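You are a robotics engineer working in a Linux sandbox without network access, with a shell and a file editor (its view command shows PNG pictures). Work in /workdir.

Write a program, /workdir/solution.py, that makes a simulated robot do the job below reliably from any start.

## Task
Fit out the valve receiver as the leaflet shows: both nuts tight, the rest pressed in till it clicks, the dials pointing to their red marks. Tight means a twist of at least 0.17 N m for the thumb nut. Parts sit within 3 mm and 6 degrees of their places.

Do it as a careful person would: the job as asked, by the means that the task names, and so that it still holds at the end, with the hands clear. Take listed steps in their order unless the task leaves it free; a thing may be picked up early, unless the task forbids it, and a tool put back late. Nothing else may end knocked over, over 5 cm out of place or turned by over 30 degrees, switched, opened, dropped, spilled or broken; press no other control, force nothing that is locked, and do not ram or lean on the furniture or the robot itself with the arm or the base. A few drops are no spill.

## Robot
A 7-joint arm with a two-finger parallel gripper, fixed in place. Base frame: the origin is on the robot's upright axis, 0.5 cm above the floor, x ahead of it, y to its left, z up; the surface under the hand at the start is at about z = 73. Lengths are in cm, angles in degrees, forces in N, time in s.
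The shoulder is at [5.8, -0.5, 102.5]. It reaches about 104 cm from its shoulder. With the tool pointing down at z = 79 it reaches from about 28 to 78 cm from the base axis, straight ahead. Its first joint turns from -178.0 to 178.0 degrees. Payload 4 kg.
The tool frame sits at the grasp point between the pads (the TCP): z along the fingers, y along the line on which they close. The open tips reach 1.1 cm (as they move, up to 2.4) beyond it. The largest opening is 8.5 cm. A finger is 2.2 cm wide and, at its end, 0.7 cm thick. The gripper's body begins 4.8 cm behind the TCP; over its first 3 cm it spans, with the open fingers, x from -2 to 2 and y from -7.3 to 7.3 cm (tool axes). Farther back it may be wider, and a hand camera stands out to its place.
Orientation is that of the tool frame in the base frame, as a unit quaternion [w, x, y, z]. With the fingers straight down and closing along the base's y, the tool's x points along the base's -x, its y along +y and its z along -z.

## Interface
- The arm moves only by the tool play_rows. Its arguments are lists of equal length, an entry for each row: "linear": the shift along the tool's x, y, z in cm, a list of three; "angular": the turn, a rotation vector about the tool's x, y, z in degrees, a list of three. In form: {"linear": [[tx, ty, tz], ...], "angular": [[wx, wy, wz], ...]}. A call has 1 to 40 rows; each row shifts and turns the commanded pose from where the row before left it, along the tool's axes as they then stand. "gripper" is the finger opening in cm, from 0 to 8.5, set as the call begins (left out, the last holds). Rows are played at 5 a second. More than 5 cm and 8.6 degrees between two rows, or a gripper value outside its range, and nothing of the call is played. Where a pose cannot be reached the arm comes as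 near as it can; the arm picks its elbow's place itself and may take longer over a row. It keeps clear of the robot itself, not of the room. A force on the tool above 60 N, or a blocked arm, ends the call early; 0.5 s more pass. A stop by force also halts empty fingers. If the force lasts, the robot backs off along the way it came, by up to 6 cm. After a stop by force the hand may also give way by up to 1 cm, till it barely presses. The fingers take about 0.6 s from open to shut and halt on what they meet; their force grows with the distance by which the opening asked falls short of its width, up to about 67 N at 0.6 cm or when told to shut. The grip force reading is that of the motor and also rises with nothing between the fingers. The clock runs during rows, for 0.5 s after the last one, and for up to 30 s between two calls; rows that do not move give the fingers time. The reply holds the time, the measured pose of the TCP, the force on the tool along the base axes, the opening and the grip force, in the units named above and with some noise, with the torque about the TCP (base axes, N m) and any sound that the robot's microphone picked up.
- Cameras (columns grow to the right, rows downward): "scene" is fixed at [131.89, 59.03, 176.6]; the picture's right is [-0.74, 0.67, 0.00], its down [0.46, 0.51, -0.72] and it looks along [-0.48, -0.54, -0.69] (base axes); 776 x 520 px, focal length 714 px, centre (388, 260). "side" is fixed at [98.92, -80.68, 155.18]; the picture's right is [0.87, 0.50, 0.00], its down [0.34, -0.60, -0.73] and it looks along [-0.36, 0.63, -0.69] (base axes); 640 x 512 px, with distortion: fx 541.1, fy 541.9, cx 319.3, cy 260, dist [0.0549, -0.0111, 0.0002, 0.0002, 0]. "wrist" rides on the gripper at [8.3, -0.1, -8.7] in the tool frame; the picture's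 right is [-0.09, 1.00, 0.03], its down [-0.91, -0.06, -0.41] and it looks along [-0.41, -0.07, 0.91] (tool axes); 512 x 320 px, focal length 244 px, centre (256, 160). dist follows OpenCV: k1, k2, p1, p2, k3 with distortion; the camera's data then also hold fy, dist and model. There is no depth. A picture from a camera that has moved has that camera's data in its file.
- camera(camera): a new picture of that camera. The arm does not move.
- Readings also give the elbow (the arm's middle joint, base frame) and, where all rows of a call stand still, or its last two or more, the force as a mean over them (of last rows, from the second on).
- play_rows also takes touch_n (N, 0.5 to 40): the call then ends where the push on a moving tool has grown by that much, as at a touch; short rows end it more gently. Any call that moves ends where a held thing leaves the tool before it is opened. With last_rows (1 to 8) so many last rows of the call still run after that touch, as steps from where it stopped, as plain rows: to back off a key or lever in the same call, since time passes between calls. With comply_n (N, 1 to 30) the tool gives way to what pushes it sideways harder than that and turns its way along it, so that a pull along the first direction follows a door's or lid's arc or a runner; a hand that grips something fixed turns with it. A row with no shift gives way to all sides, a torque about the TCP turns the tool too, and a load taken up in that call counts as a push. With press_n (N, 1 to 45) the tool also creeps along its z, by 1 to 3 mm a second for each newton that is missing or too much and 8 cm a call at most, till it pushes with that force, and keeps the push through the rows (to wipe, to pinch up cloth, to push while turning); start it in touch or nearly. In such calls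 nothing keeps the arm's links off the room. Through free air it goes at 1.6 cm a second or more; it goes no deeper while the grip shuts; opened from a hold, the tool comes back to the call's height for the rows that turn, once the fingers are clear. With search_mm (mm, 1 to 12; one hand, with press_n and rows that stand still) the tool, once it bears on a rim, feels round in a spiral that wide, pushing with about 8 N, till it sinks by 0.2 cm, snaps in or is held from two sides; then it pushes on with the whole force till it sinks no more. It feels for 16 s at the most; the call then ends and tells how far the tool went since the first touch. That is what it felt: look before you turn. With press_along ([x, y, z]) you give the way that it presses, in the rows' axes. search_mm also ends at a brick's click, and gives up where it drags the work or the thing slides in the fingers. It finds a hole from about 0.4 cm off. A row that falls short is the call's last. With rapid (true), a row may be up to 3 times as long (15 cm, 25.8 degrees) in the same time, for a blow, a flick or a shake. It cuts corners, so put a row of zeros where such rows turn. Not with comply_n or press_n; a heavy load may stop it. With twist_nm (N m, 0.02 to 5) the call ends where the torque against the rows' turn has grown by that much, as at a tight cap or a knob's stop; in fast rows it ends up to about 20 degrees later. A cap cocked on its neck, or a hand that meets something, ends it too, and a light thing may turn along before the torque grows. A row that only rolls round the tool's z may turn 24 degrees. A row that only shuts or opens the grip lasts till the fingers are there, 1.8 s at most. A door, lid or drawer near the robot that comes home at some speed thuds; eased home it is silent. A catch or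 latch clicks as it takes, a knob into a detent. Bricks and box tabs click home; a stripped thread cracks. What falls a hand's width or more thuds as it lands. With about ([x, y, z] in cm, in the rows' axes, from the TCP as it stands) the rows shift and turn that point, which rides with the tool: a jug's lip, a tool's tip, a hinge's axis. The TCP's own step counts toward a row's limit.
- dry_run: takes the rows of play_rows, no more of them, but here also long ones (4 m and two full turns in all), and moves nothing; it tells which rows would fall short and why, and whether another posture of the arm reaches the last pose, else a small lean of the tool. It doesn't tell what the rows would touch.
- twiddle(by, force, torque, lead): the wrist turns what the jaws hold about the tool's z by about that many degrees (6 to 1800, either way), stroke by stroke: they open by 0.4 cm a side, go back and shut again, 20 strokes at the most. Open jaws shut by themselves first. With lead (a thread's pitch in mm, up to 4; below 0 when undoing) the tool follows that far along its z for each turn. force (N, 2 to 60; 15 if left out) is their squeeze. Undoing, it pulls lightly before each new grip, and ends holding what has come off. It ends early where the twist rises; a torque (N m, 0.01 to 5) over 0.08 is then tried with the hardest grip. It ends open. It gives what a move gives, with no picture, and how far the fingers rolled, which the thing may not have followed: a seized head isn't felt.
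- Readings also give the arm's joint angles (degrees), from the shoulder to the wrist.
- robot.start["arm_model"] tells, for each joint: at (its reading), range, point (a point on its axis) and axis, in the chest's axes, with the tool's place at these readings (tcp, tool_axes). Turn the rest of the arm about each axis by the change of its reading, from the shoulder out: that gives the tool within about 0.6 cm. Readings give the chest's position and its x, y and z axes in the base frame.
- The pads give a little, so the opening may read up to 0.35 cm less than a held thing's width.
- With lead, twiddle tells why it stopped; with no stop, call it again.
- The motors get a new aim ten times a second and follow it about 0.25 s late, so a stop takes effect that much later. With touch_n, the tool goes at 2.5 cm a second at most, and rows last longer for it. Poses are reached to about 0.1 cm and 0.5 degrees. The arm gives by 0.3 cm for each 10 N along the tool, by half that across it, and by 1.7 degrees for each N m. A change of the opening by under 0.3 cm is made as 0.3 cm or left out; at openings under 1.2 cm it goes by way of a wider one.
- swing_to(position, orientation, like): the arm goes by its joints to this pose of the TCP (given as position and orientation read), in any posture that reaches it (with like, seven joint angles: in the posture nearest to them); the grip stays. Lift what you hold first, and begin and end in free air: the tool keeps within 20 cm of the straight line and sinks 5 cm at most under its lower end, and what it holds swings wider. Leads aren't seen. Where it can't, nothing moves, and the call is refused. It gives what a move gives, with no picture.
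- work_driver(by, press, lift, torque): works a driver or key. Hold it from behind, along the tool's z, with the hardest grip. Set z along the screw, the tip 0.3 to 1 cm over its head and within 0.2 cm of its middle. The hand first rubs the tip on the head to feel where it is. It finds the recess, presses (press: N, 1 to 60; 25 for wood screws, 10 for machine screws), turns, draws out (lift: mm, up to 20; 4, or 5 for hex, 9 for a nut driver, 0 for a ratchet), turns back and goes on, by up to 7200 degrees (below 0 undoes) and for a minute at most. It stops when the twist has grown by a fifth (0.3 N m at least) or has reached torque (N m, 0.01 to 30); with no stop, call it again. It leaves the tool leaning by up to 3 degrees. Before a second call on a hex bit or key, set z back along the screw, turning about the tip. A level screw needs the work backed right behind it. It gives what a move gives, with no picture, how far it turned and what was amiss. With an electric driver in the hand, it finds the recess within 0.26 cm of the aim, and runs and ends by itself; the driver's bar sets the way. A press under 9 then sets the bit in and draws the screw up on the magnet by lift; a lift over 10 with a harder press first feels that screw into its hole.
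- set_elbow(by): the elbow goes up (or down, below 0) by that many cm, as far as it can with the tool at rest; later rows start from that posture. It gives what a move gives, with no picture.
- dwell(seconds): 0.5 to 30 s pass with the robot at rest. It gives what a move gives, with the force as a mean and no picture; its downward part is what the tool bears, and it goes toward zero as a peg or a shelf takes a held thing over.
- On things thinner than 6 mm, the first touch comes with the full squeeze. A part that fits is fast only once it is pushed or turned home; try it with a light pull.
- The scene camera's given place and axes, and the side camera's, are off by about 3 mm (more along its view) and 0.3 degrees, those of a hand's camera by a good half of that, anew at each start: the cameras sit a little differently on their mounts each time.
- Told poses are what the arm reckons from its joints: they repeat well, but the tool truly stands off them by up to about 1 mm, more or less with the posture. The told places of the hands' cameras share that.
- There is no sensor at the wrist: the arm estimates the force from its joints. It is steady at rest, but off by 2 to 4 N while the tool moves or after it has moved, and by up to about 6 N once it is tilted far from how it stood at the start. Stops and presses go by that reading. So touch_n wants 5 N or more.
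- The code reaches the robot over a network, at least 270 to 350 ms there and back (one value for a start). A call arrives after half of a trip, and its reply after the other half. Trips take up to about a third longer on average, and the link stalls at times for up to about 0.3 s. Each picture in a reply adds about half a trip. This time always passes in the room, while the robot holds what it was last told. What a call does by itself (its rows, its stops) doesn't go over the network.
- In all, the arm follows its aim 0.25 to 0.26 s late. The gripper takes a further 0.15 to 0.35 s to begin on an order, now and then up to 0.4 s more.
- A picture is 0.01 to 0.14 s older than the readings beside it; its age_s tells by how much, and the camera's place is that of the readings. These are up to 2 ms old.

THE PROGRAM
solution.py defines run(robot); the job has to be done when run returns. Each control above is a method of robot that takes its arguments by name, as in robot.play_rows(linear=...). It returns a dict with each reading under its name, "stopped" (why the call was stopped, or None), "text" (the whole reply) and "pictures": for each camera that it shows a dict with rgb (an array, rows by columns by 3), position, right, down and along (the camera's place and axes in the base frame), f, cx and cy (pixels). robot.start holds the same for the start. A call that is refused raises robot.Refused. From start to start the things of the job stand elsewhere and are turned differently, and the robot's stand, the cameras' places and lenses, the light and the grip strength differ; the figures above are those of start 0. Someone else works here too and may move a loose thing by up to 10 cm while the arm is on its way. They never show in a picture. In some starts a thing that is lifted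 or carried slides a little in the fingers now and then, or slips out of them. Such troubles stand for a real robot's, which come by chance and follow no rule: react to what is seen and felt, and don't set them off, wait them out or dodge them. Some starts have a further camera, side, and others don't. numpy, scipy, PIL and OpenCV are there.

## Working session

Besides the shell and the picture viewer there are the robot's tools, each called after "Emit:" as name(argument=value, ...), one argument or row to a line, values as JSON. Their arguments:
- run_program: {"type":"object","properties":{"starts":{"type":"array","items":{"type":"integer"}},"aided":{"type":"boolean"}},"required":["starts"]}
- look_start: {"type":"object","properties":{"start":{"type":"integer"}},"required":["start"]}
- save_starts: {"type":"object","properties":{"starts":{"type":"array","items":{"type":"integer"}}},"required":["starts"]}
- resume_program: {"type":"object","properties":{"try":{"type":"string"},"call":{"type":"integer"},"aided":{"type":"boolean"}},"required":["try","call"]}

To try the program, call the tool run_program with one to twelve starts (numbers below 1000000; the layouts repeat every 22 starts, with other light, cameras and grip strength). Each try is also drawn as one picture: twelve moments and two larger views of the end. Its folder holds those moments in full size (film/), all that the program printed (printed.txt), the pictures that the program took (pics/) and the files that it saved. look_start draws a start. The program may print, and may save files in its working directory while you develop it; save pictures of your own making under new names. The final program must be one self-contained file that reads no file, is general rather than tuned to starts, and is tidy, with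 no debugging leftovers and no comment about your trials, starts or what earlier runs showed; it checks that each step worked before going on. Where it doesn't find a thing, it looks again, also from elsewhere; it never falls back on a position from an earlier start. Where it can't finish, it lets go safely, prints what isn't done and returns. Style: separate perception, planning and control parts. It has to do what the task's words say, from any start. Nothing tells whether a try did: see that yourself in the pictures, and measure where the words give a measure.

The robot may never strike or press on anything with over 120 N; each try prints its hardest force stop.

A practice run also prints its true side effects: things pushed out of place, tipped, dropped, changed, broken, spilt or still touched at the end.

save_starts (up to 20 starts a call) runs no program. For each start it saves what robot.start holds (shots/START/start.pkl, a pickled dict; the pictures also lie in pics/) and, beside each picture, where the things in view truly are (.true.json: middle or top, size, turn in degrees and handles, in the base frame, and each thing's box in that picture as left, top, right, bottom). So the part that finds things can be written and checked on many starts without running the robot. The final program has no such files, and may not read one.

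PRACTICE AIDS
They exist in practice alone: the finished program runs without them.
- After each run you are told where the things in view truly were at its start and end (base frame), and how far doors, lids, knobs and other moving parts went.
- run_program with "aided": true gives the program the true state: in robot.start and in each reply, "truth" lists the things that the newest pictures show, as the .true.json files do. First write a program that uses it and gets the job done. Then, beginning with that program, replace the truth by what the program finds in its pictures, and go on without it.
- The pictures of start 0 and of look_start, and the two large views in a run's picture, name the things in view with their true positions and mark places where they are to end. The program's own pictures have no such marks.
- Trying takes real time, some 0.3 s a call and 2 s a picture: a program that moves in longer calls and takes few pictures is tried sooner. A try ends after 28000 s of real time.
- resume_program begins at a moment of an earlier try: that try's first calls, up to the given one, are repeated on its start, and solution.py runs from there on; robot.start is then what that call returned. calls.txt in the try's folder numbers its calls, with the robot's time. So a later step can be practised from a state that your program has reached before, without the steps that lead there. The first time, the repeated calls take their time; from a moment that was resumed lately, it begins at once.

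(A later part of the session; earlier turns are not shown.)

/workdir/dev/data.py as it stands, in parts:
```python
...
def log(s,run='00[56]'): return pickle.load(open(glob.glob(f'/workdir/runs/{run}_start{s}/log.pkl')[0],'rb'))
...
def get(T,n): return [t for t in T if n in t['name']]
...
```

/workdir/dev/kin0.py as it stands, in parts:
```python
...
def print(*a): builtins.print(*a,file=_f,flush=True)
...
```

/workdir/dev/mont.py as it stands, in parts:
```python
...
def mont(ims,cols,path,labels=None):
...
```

View /workdir/tmp/a.png

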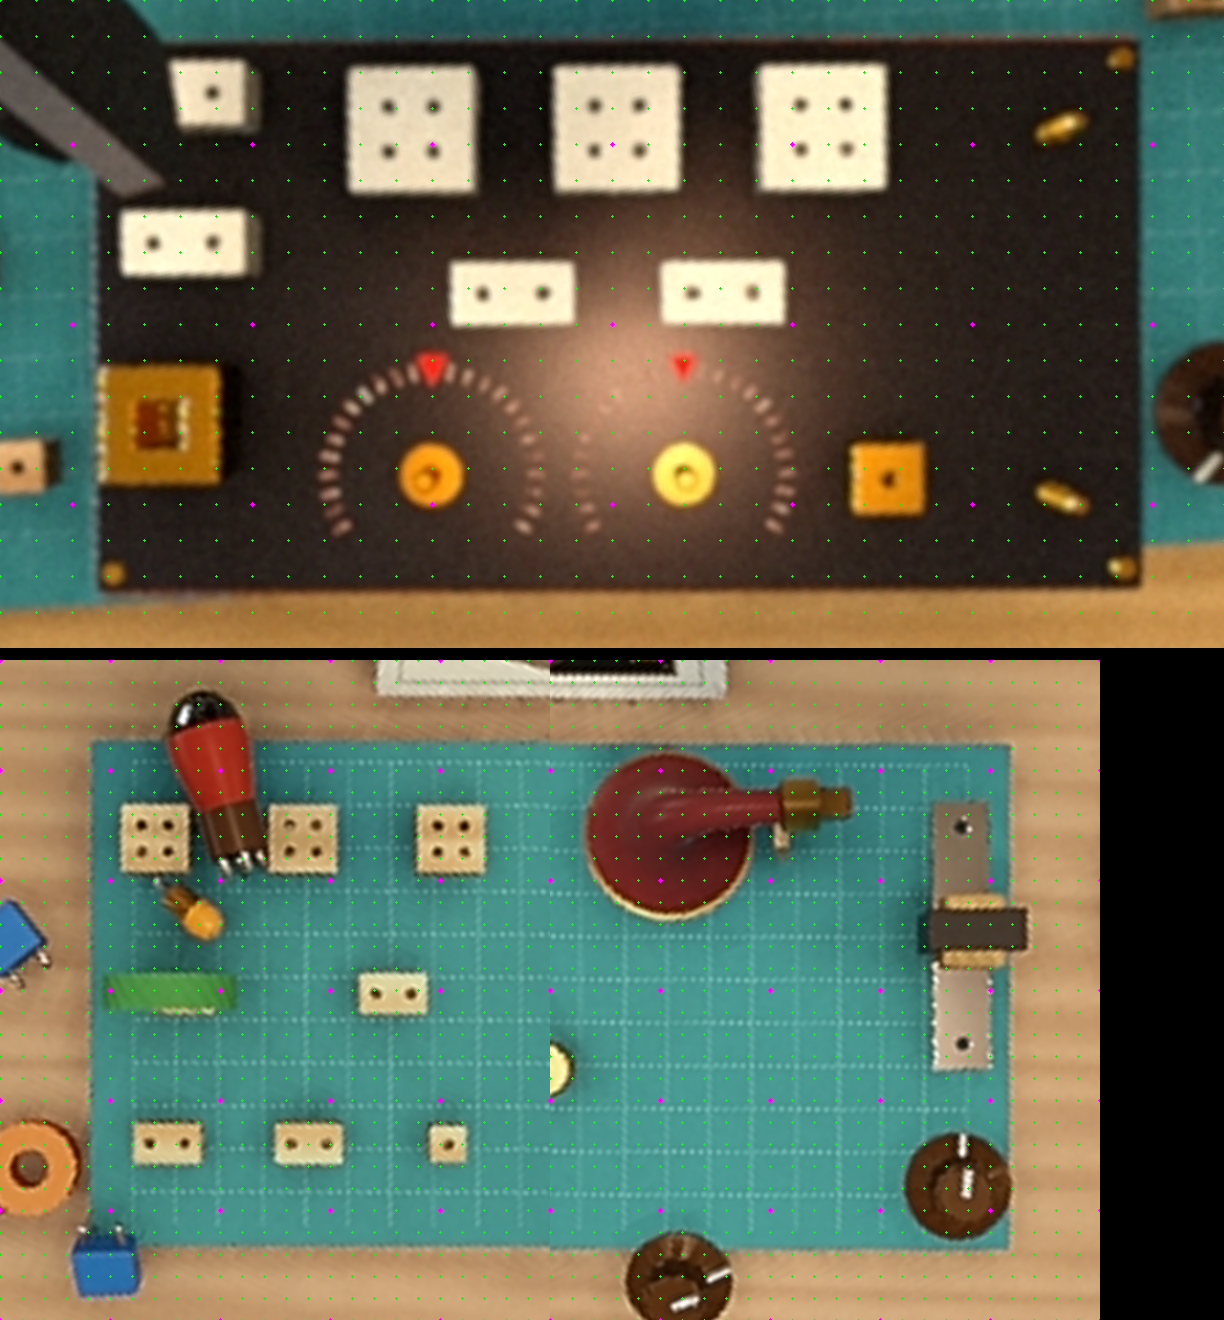

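```bash
cd /workdir && ls && ls dev runs | head -100
```

```text
dev
pics
runs
shots
solution.py
start0
tmp
dev:
data.py
gather.py
kin0.py
mont.py

runs:
003_start0
004_start0
005_start1
005_start10
005_start11
005_start12
005_start2
005_start29
005_start3
005_start31
005_start4
005_start5
005_start6
005_start8
006_start13
006_start14
006_start15
006_start16
006_start17
006_start18
006_start19
006_start20
006_start22
007_start12
007_start14
007_start20
```

```bash
cd /workdir && cat dev/kin0.py && cat dev/gather.py && cat dev/data.py dev/mont.py
```

```text
import numpy as np, pickle, time, os
from scipy.spatial.transform import Rotation as Rot
np.set_printoptions(precision=2,suppress=True,linewidth=200)
PTS=np.array([[6,0,-12.84],[6,-.54,0],[6,-1.18,21.04],[6,-.54,42.07],[6,.1,62.91],[6,.12,73.51],[6,.14,90.25]])+[0,0,102.48]
AXS=np.array([[0,0,1],[0,1,0],[0,0,-1],[0,1,0],[0,0,-1],[0,1,0],[0,0,-1.]])
TCP=np.array([6,.14,104.46+102.48]);T0=np.diag([-1.,-1,1])
LO=np.array([-175,-126,-175,2,-175,-117,-175.]);HI=np.array([175,126,175,145,175,117,175.])
def rv(v): return Rot.from_rotvec(v).as_matrix()
def fk(q):
    R=np.eye(3);t=np.zeros(3);P=[];A=[]
    for i in range(7):
        p=R@PTS[i]+t;P.append(p);A.append(R@AXS[i])
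        R=R@rv(np.radians(q[i])*AXS[i]);t=p-R@PTS[i]
    return R@TCP+t,R@T0,np.array(P),np.array(A)
def ik(p,R,flip=False):
    w=p-R[:,2]*30.95-[6,0,102.48];d=np.linalg.norm(w);a,b=42.07,31.44
    if d>73.45: return None
    q1=np.arctan2(w[1],w[0]);q4=np.arccos((d*d-a*a-b*b)/(2*a*b))
    q2=np.arctan2(np.hypot(w[0],w[1]),w[2])-np.arctan2(b*np.sin(q4),a+b*np.cos(q4))
    M=(rv([0,0,q1])@rv([0,q2+q4,0])).T@R@T0
    e=Rot.from_matrix(M).as_euler('ZYZ')
    if flip:e=np.array([e[0]+np.pi,-e[1],e[2]+np.pi])
    q=np.degrees([q1,q2,0,q4,-e[0],e[1],-e[2]]);return (q+180)%360-180
def pose(r):
    q=r['orientation'];return np.array(r['position'],float),Rot.from_quat([q[1],q[2],q[3],q[0]]).as_matrix()
def quat(R):
    q=Rot.from_matrix(R).as_quat();return [float(q[3]),*map(float,q[:3])]
import builtins
_f=open("log.txt","w")
def print(*a): builtins.print(*a,file=_f,flush=True)
class A:
    def __init__(s,robot):
        s.r=robot;s.last=robot.start;s.p,s.R=pose(s.last)
        c=robot.start['pictures'].get('wrist') or robot.camera(camera='wrist')['pictures']['wrist']
        s.cp=s.R.T@(c['position']-s.p);s.cR=s.R.T@np.c_[c['right'],c['down'],c['along']]
        s.log=[]
    def show(s,r,tag):
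        s.last=r;s.p,s.R=pose(r)
        ex={k:v for k,v in r.items() if k not in('text','time','position','orientation','contact_force','torque','grip_width','grasp_force','joint angles','elbow','chest position','chest axes','truth','pictures',"joints allow a turn about the tool's z of") and v is not None}
        print(tag,r['time'],r['position'],'F',r['contact_force'],'T',r['torque'],'g',r['grip_width'],r['grasp_force'],'q',r['joint angles'],ex)
    def go(s,p,R,step=4,**k):
        p=np.array(p,float)
        v=Rot.from_matrix(s.R.T@R).as_rotvec()
        n=int(max(np.linalg.norm(p-s.p)/step,np.degrees(np.linalg.norm(v))/8))+1
        L=[];W=[];Rc=s.R
        for i in range(n):
            L.append((Rc.T@(p-s.p)/n).tolist());W.append(np.degrees(v/n).tolist());Rc=Rc@rv(v/n)
        r=s.r.play_rows(linear=L,angular=W,**k);s.show(r,'go');return r
    def swing(s,p,R):
        q=ik(p,R)
        if q is None: print('unreach',p);return False
        try:r=s.r.swing_to(position=list(map(float,p)),orientation=quat(R),like=q.tolist())
        except s.r.Refused as e: print('REF',e,q);return False
        s.show(r,'swing');print('   want',q,s.p-p,np.degrees(Rot.from_matrix(s.R.T@R).magnitude()));return True
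    def view(s,tgt,d,az,el):
        az,el=np.radians([az,el])
        al=np.array([np.cos(az)*np.cos(el),np.sin(az)*np.cos(el),-np.sin(el)])
        ri=np.array([-np.sin(az),np.cos(az),0])
        C=np.c_[ri,np.cross(al,ri),al]
        u,_,v=np.linalg.svd(C@s.cR.T);R=u@v
        return np.array(tgt)-al*d-R@s.cp,R
    def pic(s,name,cam='wrist'):
        r=s.r.camera(camera=cam);s.log.append((name,r['pictures'][cam],r.get('truth'),s.p,s.R,s.last['grip_width']));return r
    def look(s,tgt,d,az,el,name):
        if s.swing(*s.view(tgt,d,az,el)): s.pic(name)
    def save(s): pickle.dump(s.log,open('log.pkl','wb'))
import numpy as np, pickle, time, os
from scipy.spatial.transform import Rotation as Rot
np.set_printoptions(precision=2,suppress=True,linewidth=200)
PTS=np.array([[6,0,-12.84],[6,-.54,0],[6,-1.18,21.04],[6,-.54,42.07],[6,.1,62.91],[6,.12,73.51],[6,.14,90.25]])+[0,0,102.48]
AXS=np.array([[0,0,1],[0,1,0],[0,0,-1],[0,1,0],[0,0,-1],[0,1,0],[0,0,-1.]])
TCP=np.array([6,.14,104.46+102.48]);T0=np.diag([-1.,-1,1])
LO=np.array([-175,-126,-175,2,-175,-117,-175.]);HI=np.array([175,126,175,145,175,117,175.])
def rv(v): return Rot.from_rotvec(v).as_matrix()
def fk(q):
    R=np.eye(3);t=np.zeros(3);P=[];A=[]
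    for i in range(7):
        p=R@PTS[i]+t;P.append(p);A.append(R@AXS[i])
        R=R@rv(np.radians(q[i])*AXS[i]);t=p-R@PTS[i]
    return R@TCP+t,R@T0,np.array(P),np.array(A)
def ik(p,R,flip=False):
    w=p-R[:,2]*30.95-[6,0,102.48];d=np.linalg.norm(w);a,b=42.07,31.44
    if d>73.45: return None
    q1=np.arctan2(w[1],w[0]);q4=np.arccos((d*d-a*a-b*b)/(2*a*b))
    q2=np.arctan2(np.hypot(w[0],w[1]),w[2])-np.arctan2(b*np.sin(q4),a+b*np.cos(q4))
    M=(rv([0,0,q1])@rv([0,q2+q4,0])).T@R@T0
    e=Rot.from_matrix(M).as_euler('ZYZ')
    if flip:e=np.array([e[0]+np.pi,-e[1],e[2]+np.pi])
    q=np.degrees([q1,q2,0,q4,-e[0],e[1],-e[2]]);return (q+180)%360-180
def pose(r):
    q=r['orientation'];return np.array(r['position'],float),Rot.from_quat([q[1],q[2],q[3],q[0]]).as_matrix()
def quat(R):
    q=Rot.from_matrix(R).as_quat();return [float(q[3]),*map(float,q[:3])]
import builtins
_f=open("log.txt","w")
def print(*a): builtins.print(*a,file=_f,flush=True)
class A:
    def __init__(s,robot):
        s.r=robot;s.last=robot.start;s.p,s.R=pose(s.last)
        c=robot.start['pictures'].get('wrist') or robot.camera(camera='wrist')['pictures']['wrist']
        s.cp=s.R.T@(c['position']-s.p);s.cR=s.R.T@np.c_[c['right'],c['down'],c['along']]
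        s.log=[]
    def show(s,r,tag):
        s.last=r;s.p,s.R=pose(r)
        ex={k:v for k,v in r.items() if k not in('text','time','position','orientation','contact_force','torque','grip_width','grasp_force','joint angles','elbow','chest position','chest axes','truth','pictures',"joints allow a turn about the tool's z of") and v is not None}
        print(tag,r['time'],r['position'],'F',r['contact_force'],'T',r['torque'],'g',r['grip_width'],r['grasp_force'],'q',r['joint angles'],ex)
    def go(s,p,R,step=4,**k):
        p=np.array(p,float)
        v=Rot.from_matrix(s.R.T@R).as_rotvec()
        n=int(max(np.linalg.norm(p-s.p)/step,np.degrees(np.linalg.norm(v))/8))+1
        L=[];W=[];Rc=s.R
        for i in range(n):
            L.append((Rc.T@(p-s.p)/n).tolist());W.append(np.degrees(v/n).tolist());Rc=Rc@rv(v/n)
        r=s.r.play_rows(linear=L,angular=W,**k);s.show(r,'go');return r
    def swing(s,p,R):
        q=ik(p,R)
        if q is None: print('unreach',p);return False
        try:r=s.r.swing_to(position=list(map(float,p)),orientation=quat(R),like=q.tolist())
        except s.r.Refused as e: print('REF',e,q);return False
        s.show(r,'swing');print('   want',q,s.p-p,np.degrees(Rot.from_matrix(s.R.T@R).magnitude()));return True
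    def view(s,tgt,d,az,el):
        az,el=np.radians([az,el])
        al=np.array([np.cos(az)*np.cos(el),np.sin(az)*np.cos(el),-np.sin(el)])
        ri=np.array([-np.sin(az),np.cos(az),0])
        C=np.c_[ri,np.cross(al,ri),al]
        u,_,v=np.linalg.svd(C@s.cR.T);R=u@v
        return np.array(tgt)-al*d-R@s.cp,R
    def pic(s,name,cam='wrist'):
        r=s.r.camera(camera=cam);s.log.append((name,r['pictures'][cam],r.get('truth'),s.p,s.R,s.last['grip_width']));return r
    def look(s,tgt,d,az,el,name):
        if s.swing(*s.view(tgt,d,az,el)): s.pic(name)
    def save(s): pickle.dump(s.log,open('log.pkl','wb'))
import cv2
def okq(q): return q is not None and (q>LO+3).all() and (q<HI-3).all() and q[3]>12
def camview(a,tgt,d,az,zen,roll):
    """camera at distance d from tgt, at azimuth az & zenith zen; tool x heading roll"""
    az,zen,roll=np.radians([az,zen,roll])
    al=-np.array([np.cos(az)*np.sin(zen),np.sin(az)*np.sin(zen),np.cos(zen)])
    h=-np.array([np.cos(roll),np.sin(roll),0]);dn=h-al*(h@al);dn/=np.linalg.norm(dn)
    C=np.c_[np.cross(dn,al),dn,al]
    u,_,v=np.linalg.svd(C@a.cR.T);R=u@v
    return np.array(tgt)-al*d-R@a.cp,R
def run(robot):
    a=A(robot)
    c=robot.start['pictures']['scene']
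    hsv=cv2.cvtColor(c['rgb'],cv2.COLOR_RGB2HSV)
    m=((hsv[...,0]>70)&(hsv[...,0]<103)&(hsv[...,1]>80)&(hsv[...,2]>50)).astype(np.uint8)
    m=cv2.morphologyEx(m,cv2.MORPH_OPEN,np.ones((5,5)))
    v,u=np.nonzero(m);d=np.outer((u-c['cx'])/c['f'],c['right'])+np.outer((v-c['cy'])/c['f'],c['down'])+c['along']
    P=(c['position']+d*((74.3-c['position'][2])/d[:,2])[:,None])[:,:2]
    P=P[(np.linalg.norm(P-np.median(P,0),axis=1)<70)&(np.linalg.norm(P,axis=1)<100)&(P[:,0]>5)]
    (cx,cy),(w,h),an=cv2.minAreaRect(P.astype(np.float32));print(cx,cy,w,h,an)
    if w<h:an+=90
    e=np.array([np.cos(np.radians(an)),np.sin(np.radians(an)),0]);M=np.array([cx,cy,74.3])
    if np.cross(M,e)[2]<0:e=-e
    def bearing(t):return np.degrees(np.arctan2(t[1],t[0]-6))
    def tryview(t,d,az,zen,roll,name,zmin=86):
        for k in range(8):
            n=np.array([np.cos(np.radians(az)),np.sin(np.radians(az))])*zen-k*5*np.array([np.cos(np.radians(bearing(t))),np.sin(np.radians(bearing(t)))])
            p,R=camview(a,t,d,np.degrees(np.arctan2(n[1],n[0])),np.linalg.norm(n),roll)
            p[2]=max(p[2],zmin)
            if okq(ik(p,R)):
                if a.swing(p,R):a.pic(name)
                return
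        print('no view',name)
    a.go([a.p[0],a.p[1],112],a.R)
    for s in(-40,-24,-8,8,24,40):
        t=M+s*e;tryview(t,37,0,0,bearing(t),'survey',104)
        if s in(-40,40):
            a.pic('scene','scene')
    T=robot.start['truth']
    cab=[t for t in T if 'cabinet' in t['name']][0];t=np.array(cab['centre'])+[0,0,3];b=bearing(t)
    for az,zen,roll in((0,0,0),(90,22,70),(-90,22,-70),(0,18,0)):
        tryview(t,25,b+az,zen,b+roll,'cab',96)
    for t in sorted(T,key=lambda t:bearing(t['centre'])):
        if t['name'].split()[-1] in('cabinet','leaflet','t-shirt','board'):continue
        p=np.array(t['centre']);b=bearing(p)
        if np.hypot(p[0]-6,p[1])<44:continue
        tryview(p,21,b+90,20,b+25,t['name'],89.5)
        tryview(p,21,b-90,20,b-25,t['name'],89.5)
    a.save()
import pickle,glob,json,os,numpy as np,cv2,sys
np.set_printoptions(precision=2,suppress=True,linewidth=200)
STARTS=[1,2,3,4,5,6,29,8,31,10,11,12,22,13,14,15,16,17,18,19,20]
def log(s,run='00[56]'): return pickle.load(open(glob.glob(f'/workdir/runs/{run}_start{s}/log.pkl')[0],'rb'))
def start(s): return pickle.load(open(f'/workdir/shots/{s}/start.pkl','rb'))
def truth(L):
    T=[]
    for l in L:
        for t in l[2]:
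            same=[u for u in T if u['name']==t['name']]
            if len(same)<(2 if t['name'].split()[-1] in('nut','dial','condenser') else 1) and all(np.linalg.norm(np.subtract(u['centre'],t['centre']))>1.5 for u in same):T.append(t)
    return T
def get(T,n): return [t for t in T if n in t['name']]
def ortho(c,o,yaw,s,x0,x1,y0,y1,k,grid=1):
    X,Y=np.meshgrid(np.arange(x0,x1,1/k),np.arange(y1,y0,-1/k));a=np.radians(yaw)
    P=np.stack([X*np.cos(a)-Y*np.sin(a),X*np.sin(a)+Y*np.cos(a),0*X],-1)*s+o-c['position'];z=P@c['along']
    im=cv2.remap(c['rgb'][...,::-1].copy(),(c['cx']-.5+c['f']*P@c['right']/z).astype('f4'),(c['cy']-.5+c['f']*P@c['down']/z).astype('f4'),cv2.INTER_CUBIC)
    for x in range(int(x0),int(x1)+1,grid):
        for y in range(int(y0),int(y1)+1,grid):
            cv2.circle(im,(int((x-x0)*k),int((y1-y)*k)),2 if x%5==0 and y%5==0 else 1,(255,0,255) if x%5==0 and y%5==0 else (0,255,0),-1)
    return im
import cv2,numpy as np,sys
def mont(ims,cols,path,labels=None):
    h=max(i.shape[0] for i in ims);w=max(i.shape[1] for i in ims)
    rows=(len(ims)+cols-1)//cols
    M=np.zeros((rows*h,cols*w,3),np.uint8)
    for k,i in enumerate(ims):
        if i.ndim==2:i=cv2.cvtColor(i,cv2.COLOR_GRAY2BGR)
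        r,c=divmod(k,cols);M[r*h:r*h+i.shape[0],c*w:c*w+i.shape[1]]=i
        if labels: 
            cv2.putText(M,str(labels[k]),(c*w+3,r*h+16),0,.55,(0,0,0),3)
            cv2.putText(M,str(labels[k]),(c*w+3,r*h+16),0,.55,(0,255,255),1)
    cv2.imwrite(path,M)
```

View /workdir/start0/pics/000_scene.png

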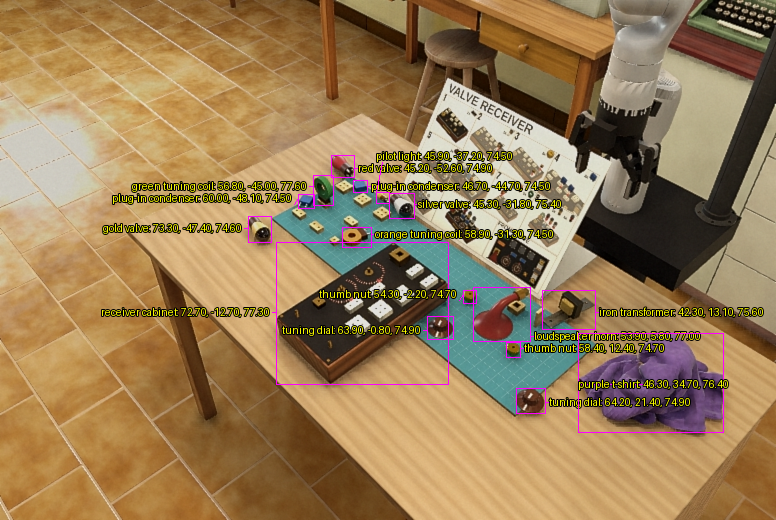

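```bash
cd /workdir && python -c "
import sys;sys.path.insert(0,'dev')
from data import *;from mont import mont
L=log(0,'004')
print([(i,l[0]) for i,l in enumerate(L)])
for s in (14,20,12):
    L=log(s,'007');print(s,[(i,l[0]) for i,l in enumerate(L)])
L=log(0,'004')
print(L[0][2][0]); print(L[0][1].keys())
"; ls start0 start0/pics shots; cat start0/pics/000_scene.json
```

```text
[(0, 'cab'), (1, 'cab'), (2, 'cab'), (3, 'cab'), (4, 'cab'), (5, 'parts'), (6, 'parts'), (7, 'parts'), (8, 'parts'), (9, 'parts'), (10, 'parts'), (11, 'parts'), (12, 'parts'), (13, 'leaf'), (14, 'leaf'), (15, 'leaf'), (16, 'leaf'), (17, 'leaf'), (18, 'leaf'), (19, 'leaf')]
14 [(0, 'close:orange tuning coil'), (1, 'close:orange tuning coil'), (2, 'close:orange tuning coil'), (3, 'close:thumb nut'), (4, 'close:thumb nut'), (5, 'close:thumb nut'), (6, 'close:thumb nut'), (7, 'close:thumb nut'), (8, 'close:thumb nut'), (9, 'close:thumb nut'), (10, 'close:tuning dial'), (11, 'close:tuning dial'), (12, 'close:tuning dial'), (13, 'close:iron transformer')]
20 [(0, 'close:gold valve'), (1, 'close:gold valve'), (2, 'close:gold valve'), (3, 'close:gold valve'), (4, 'close:gold valve'), (5, 'close:gold valve'), (6, 'close:gold valve'), (7, 'close:pilot light'), (8, 'close:pilot light')]
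12 [(0, 'close:silver valve'), (1, 'close:silver valve'), (2, 'close:iron transformer'), (3, 'close:iron transformer'), (4, 'close:iron transformer'), (5, 'close:iron transformer'), (6, 'close:iron transformer'), (7, 'close:iron transformer'), (8, 'close:iron transformer')]
{'name': 'receiver cabinet', 'centre': [72.7, -12.7, 77.3], 'size': [29.6, 15.8, 7.3], 'yaw': -1.0, 'tilt': 2, 'foot_top_z': [73.0, 81.5]}
dict_keys(['position', 'right', 'down', 'along', 'f', 'cx', 'cy', 'age_s', 'rgb'])
shots:
0
1
10
11
12
13
14
15
16
17
18
19
2
20
22
23
29
3
31
4
5
6
8

start0:
pics

start0/pics:
000_scene.json
000_scene.png
000_side.json
000_side.png
000_wrist.json
000_wrist.png
{"position": [131.89, 59.03, 176.6], "right": [-0.7445, 0.6676, 0.0], "down": [0.4604, 0.5134, -0.7242], "along": [-0.4835, -0.5392, -0.6896], "f": 714.3, "cx": 388.0, "cy": 260.0, "age_s": 0.077}
```

```bash
cd /workdir && python -c "
import sys;sys.path.insert(0,'dev')
from data import *;from mont import mont
L=log(0,'004')
mont([L[i][1]['rgb'][...,::-1] for i in (0,1,2,3,4,5)],2,'tmp/a.png',list(range(6)))
mont([L[i][1]['rgb'][...,::-1] for i in (13,14,15,16,17,18)],2,'tmp/b.png',list(range(13,19)))
"
```

```text
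(no output)
```

View /workdir/tmp/a.png

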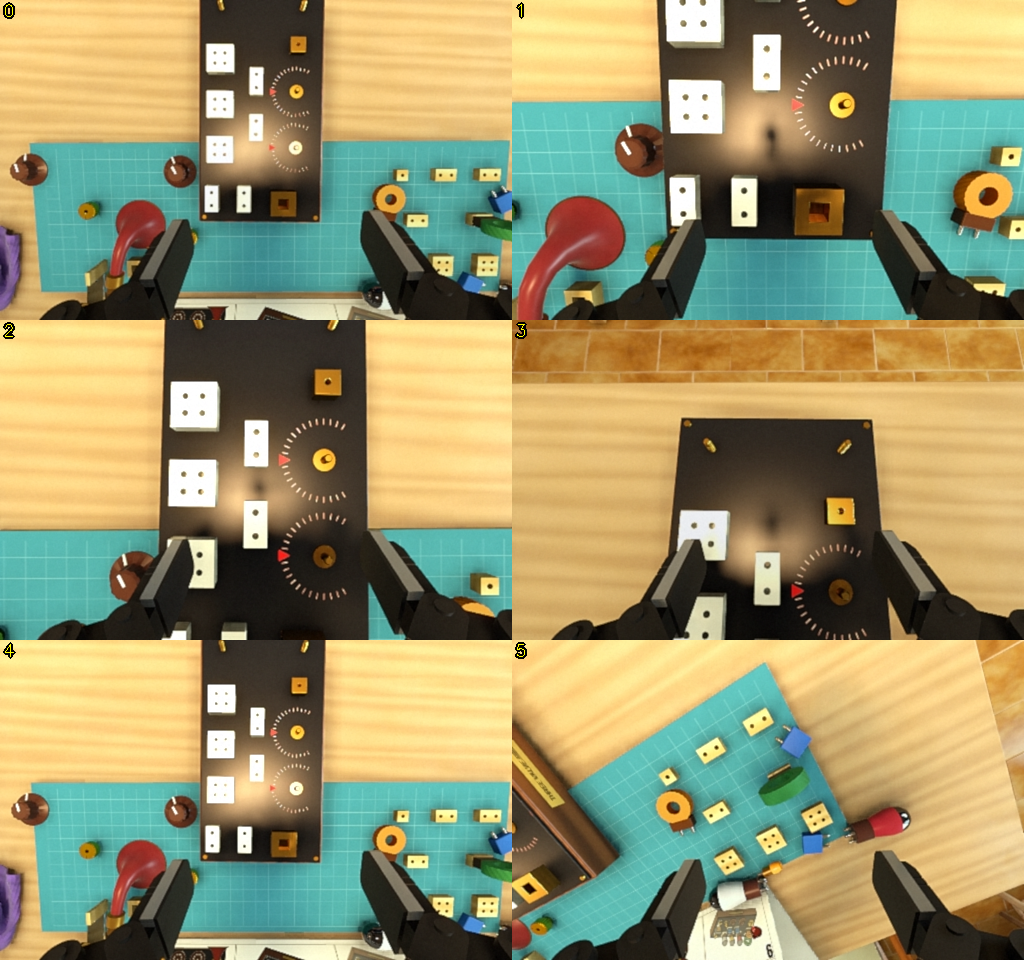

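View /workdir/tmp/b.png

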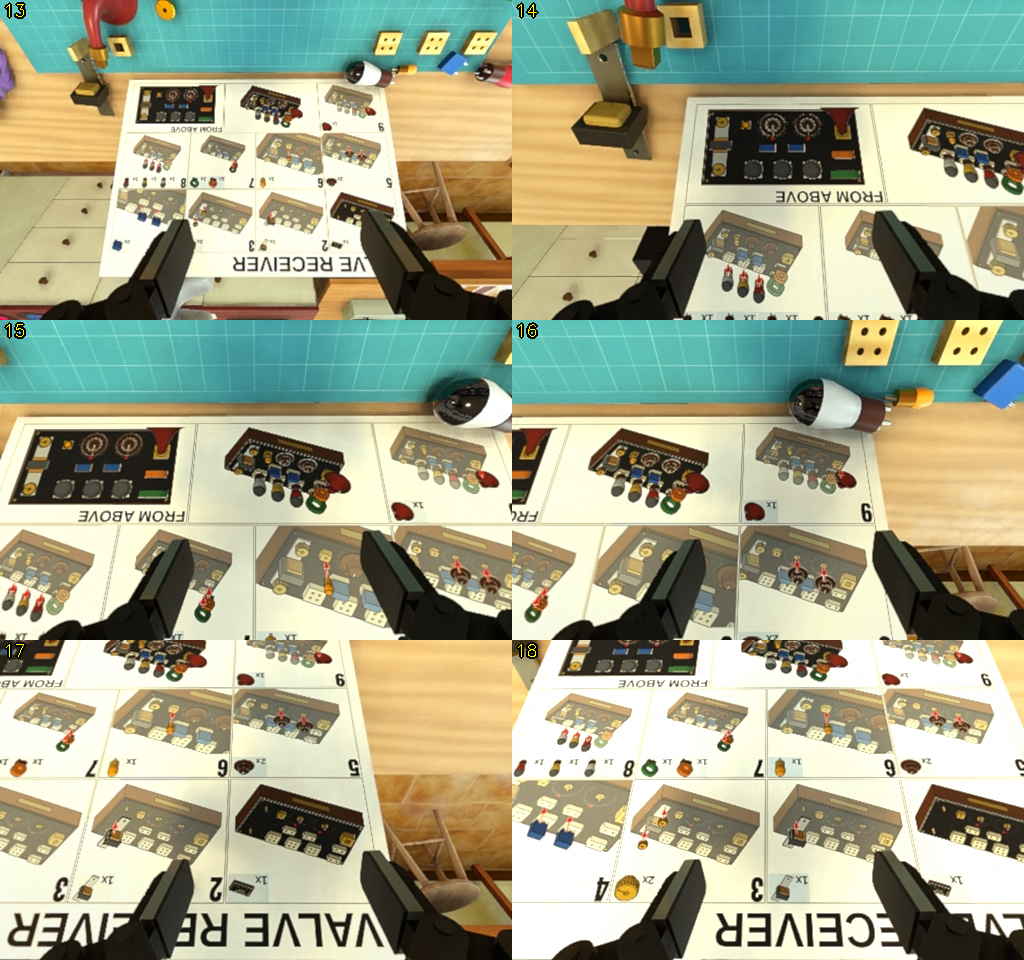

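```bash
cd /workdir && python -c "
import sys;sys.path.insert(0,'dev')
from data import *;from mont import mont
def crop(l,name,h=64,k=2):
    c=l[1];T=get(l[2],name);best=None
    for t in T:
        P=np.array(t['centre'])-c['position'];z=P@c['along'];u=c['cx']+c['f']*P@c['right']/z;v=c['cy']+c['f']*P@c['down']/z
        d=np.hypot(u-256,v-160)
        if best is None or d<best[0]:best=(d,u,v,c['f']*max(t['size'])*.62/z)
    _,u,v,h=best;k=128/h
    M=np.array([[k,0,128-k*u],[0,k,128-k*v]]);return cv2.warpAffine(c['rgb'][...,::-1].copy(),M,(256,256),flags=cv2.INTER_CUBIC)
ims=[];lab=[]
for s,ids in ((14,(0,1,2,3,5,7,10,11)),(20,(0,2,7,8)),(12,(0,2,4,6))):
    L=log(s,'007')
    for i in ids: ims.append(crop(L[i],L[i][0][6:]));lab.append((s,i))
mont(ims,4,'tmp/a.png',lab)
"
```

```text
(no output)
```

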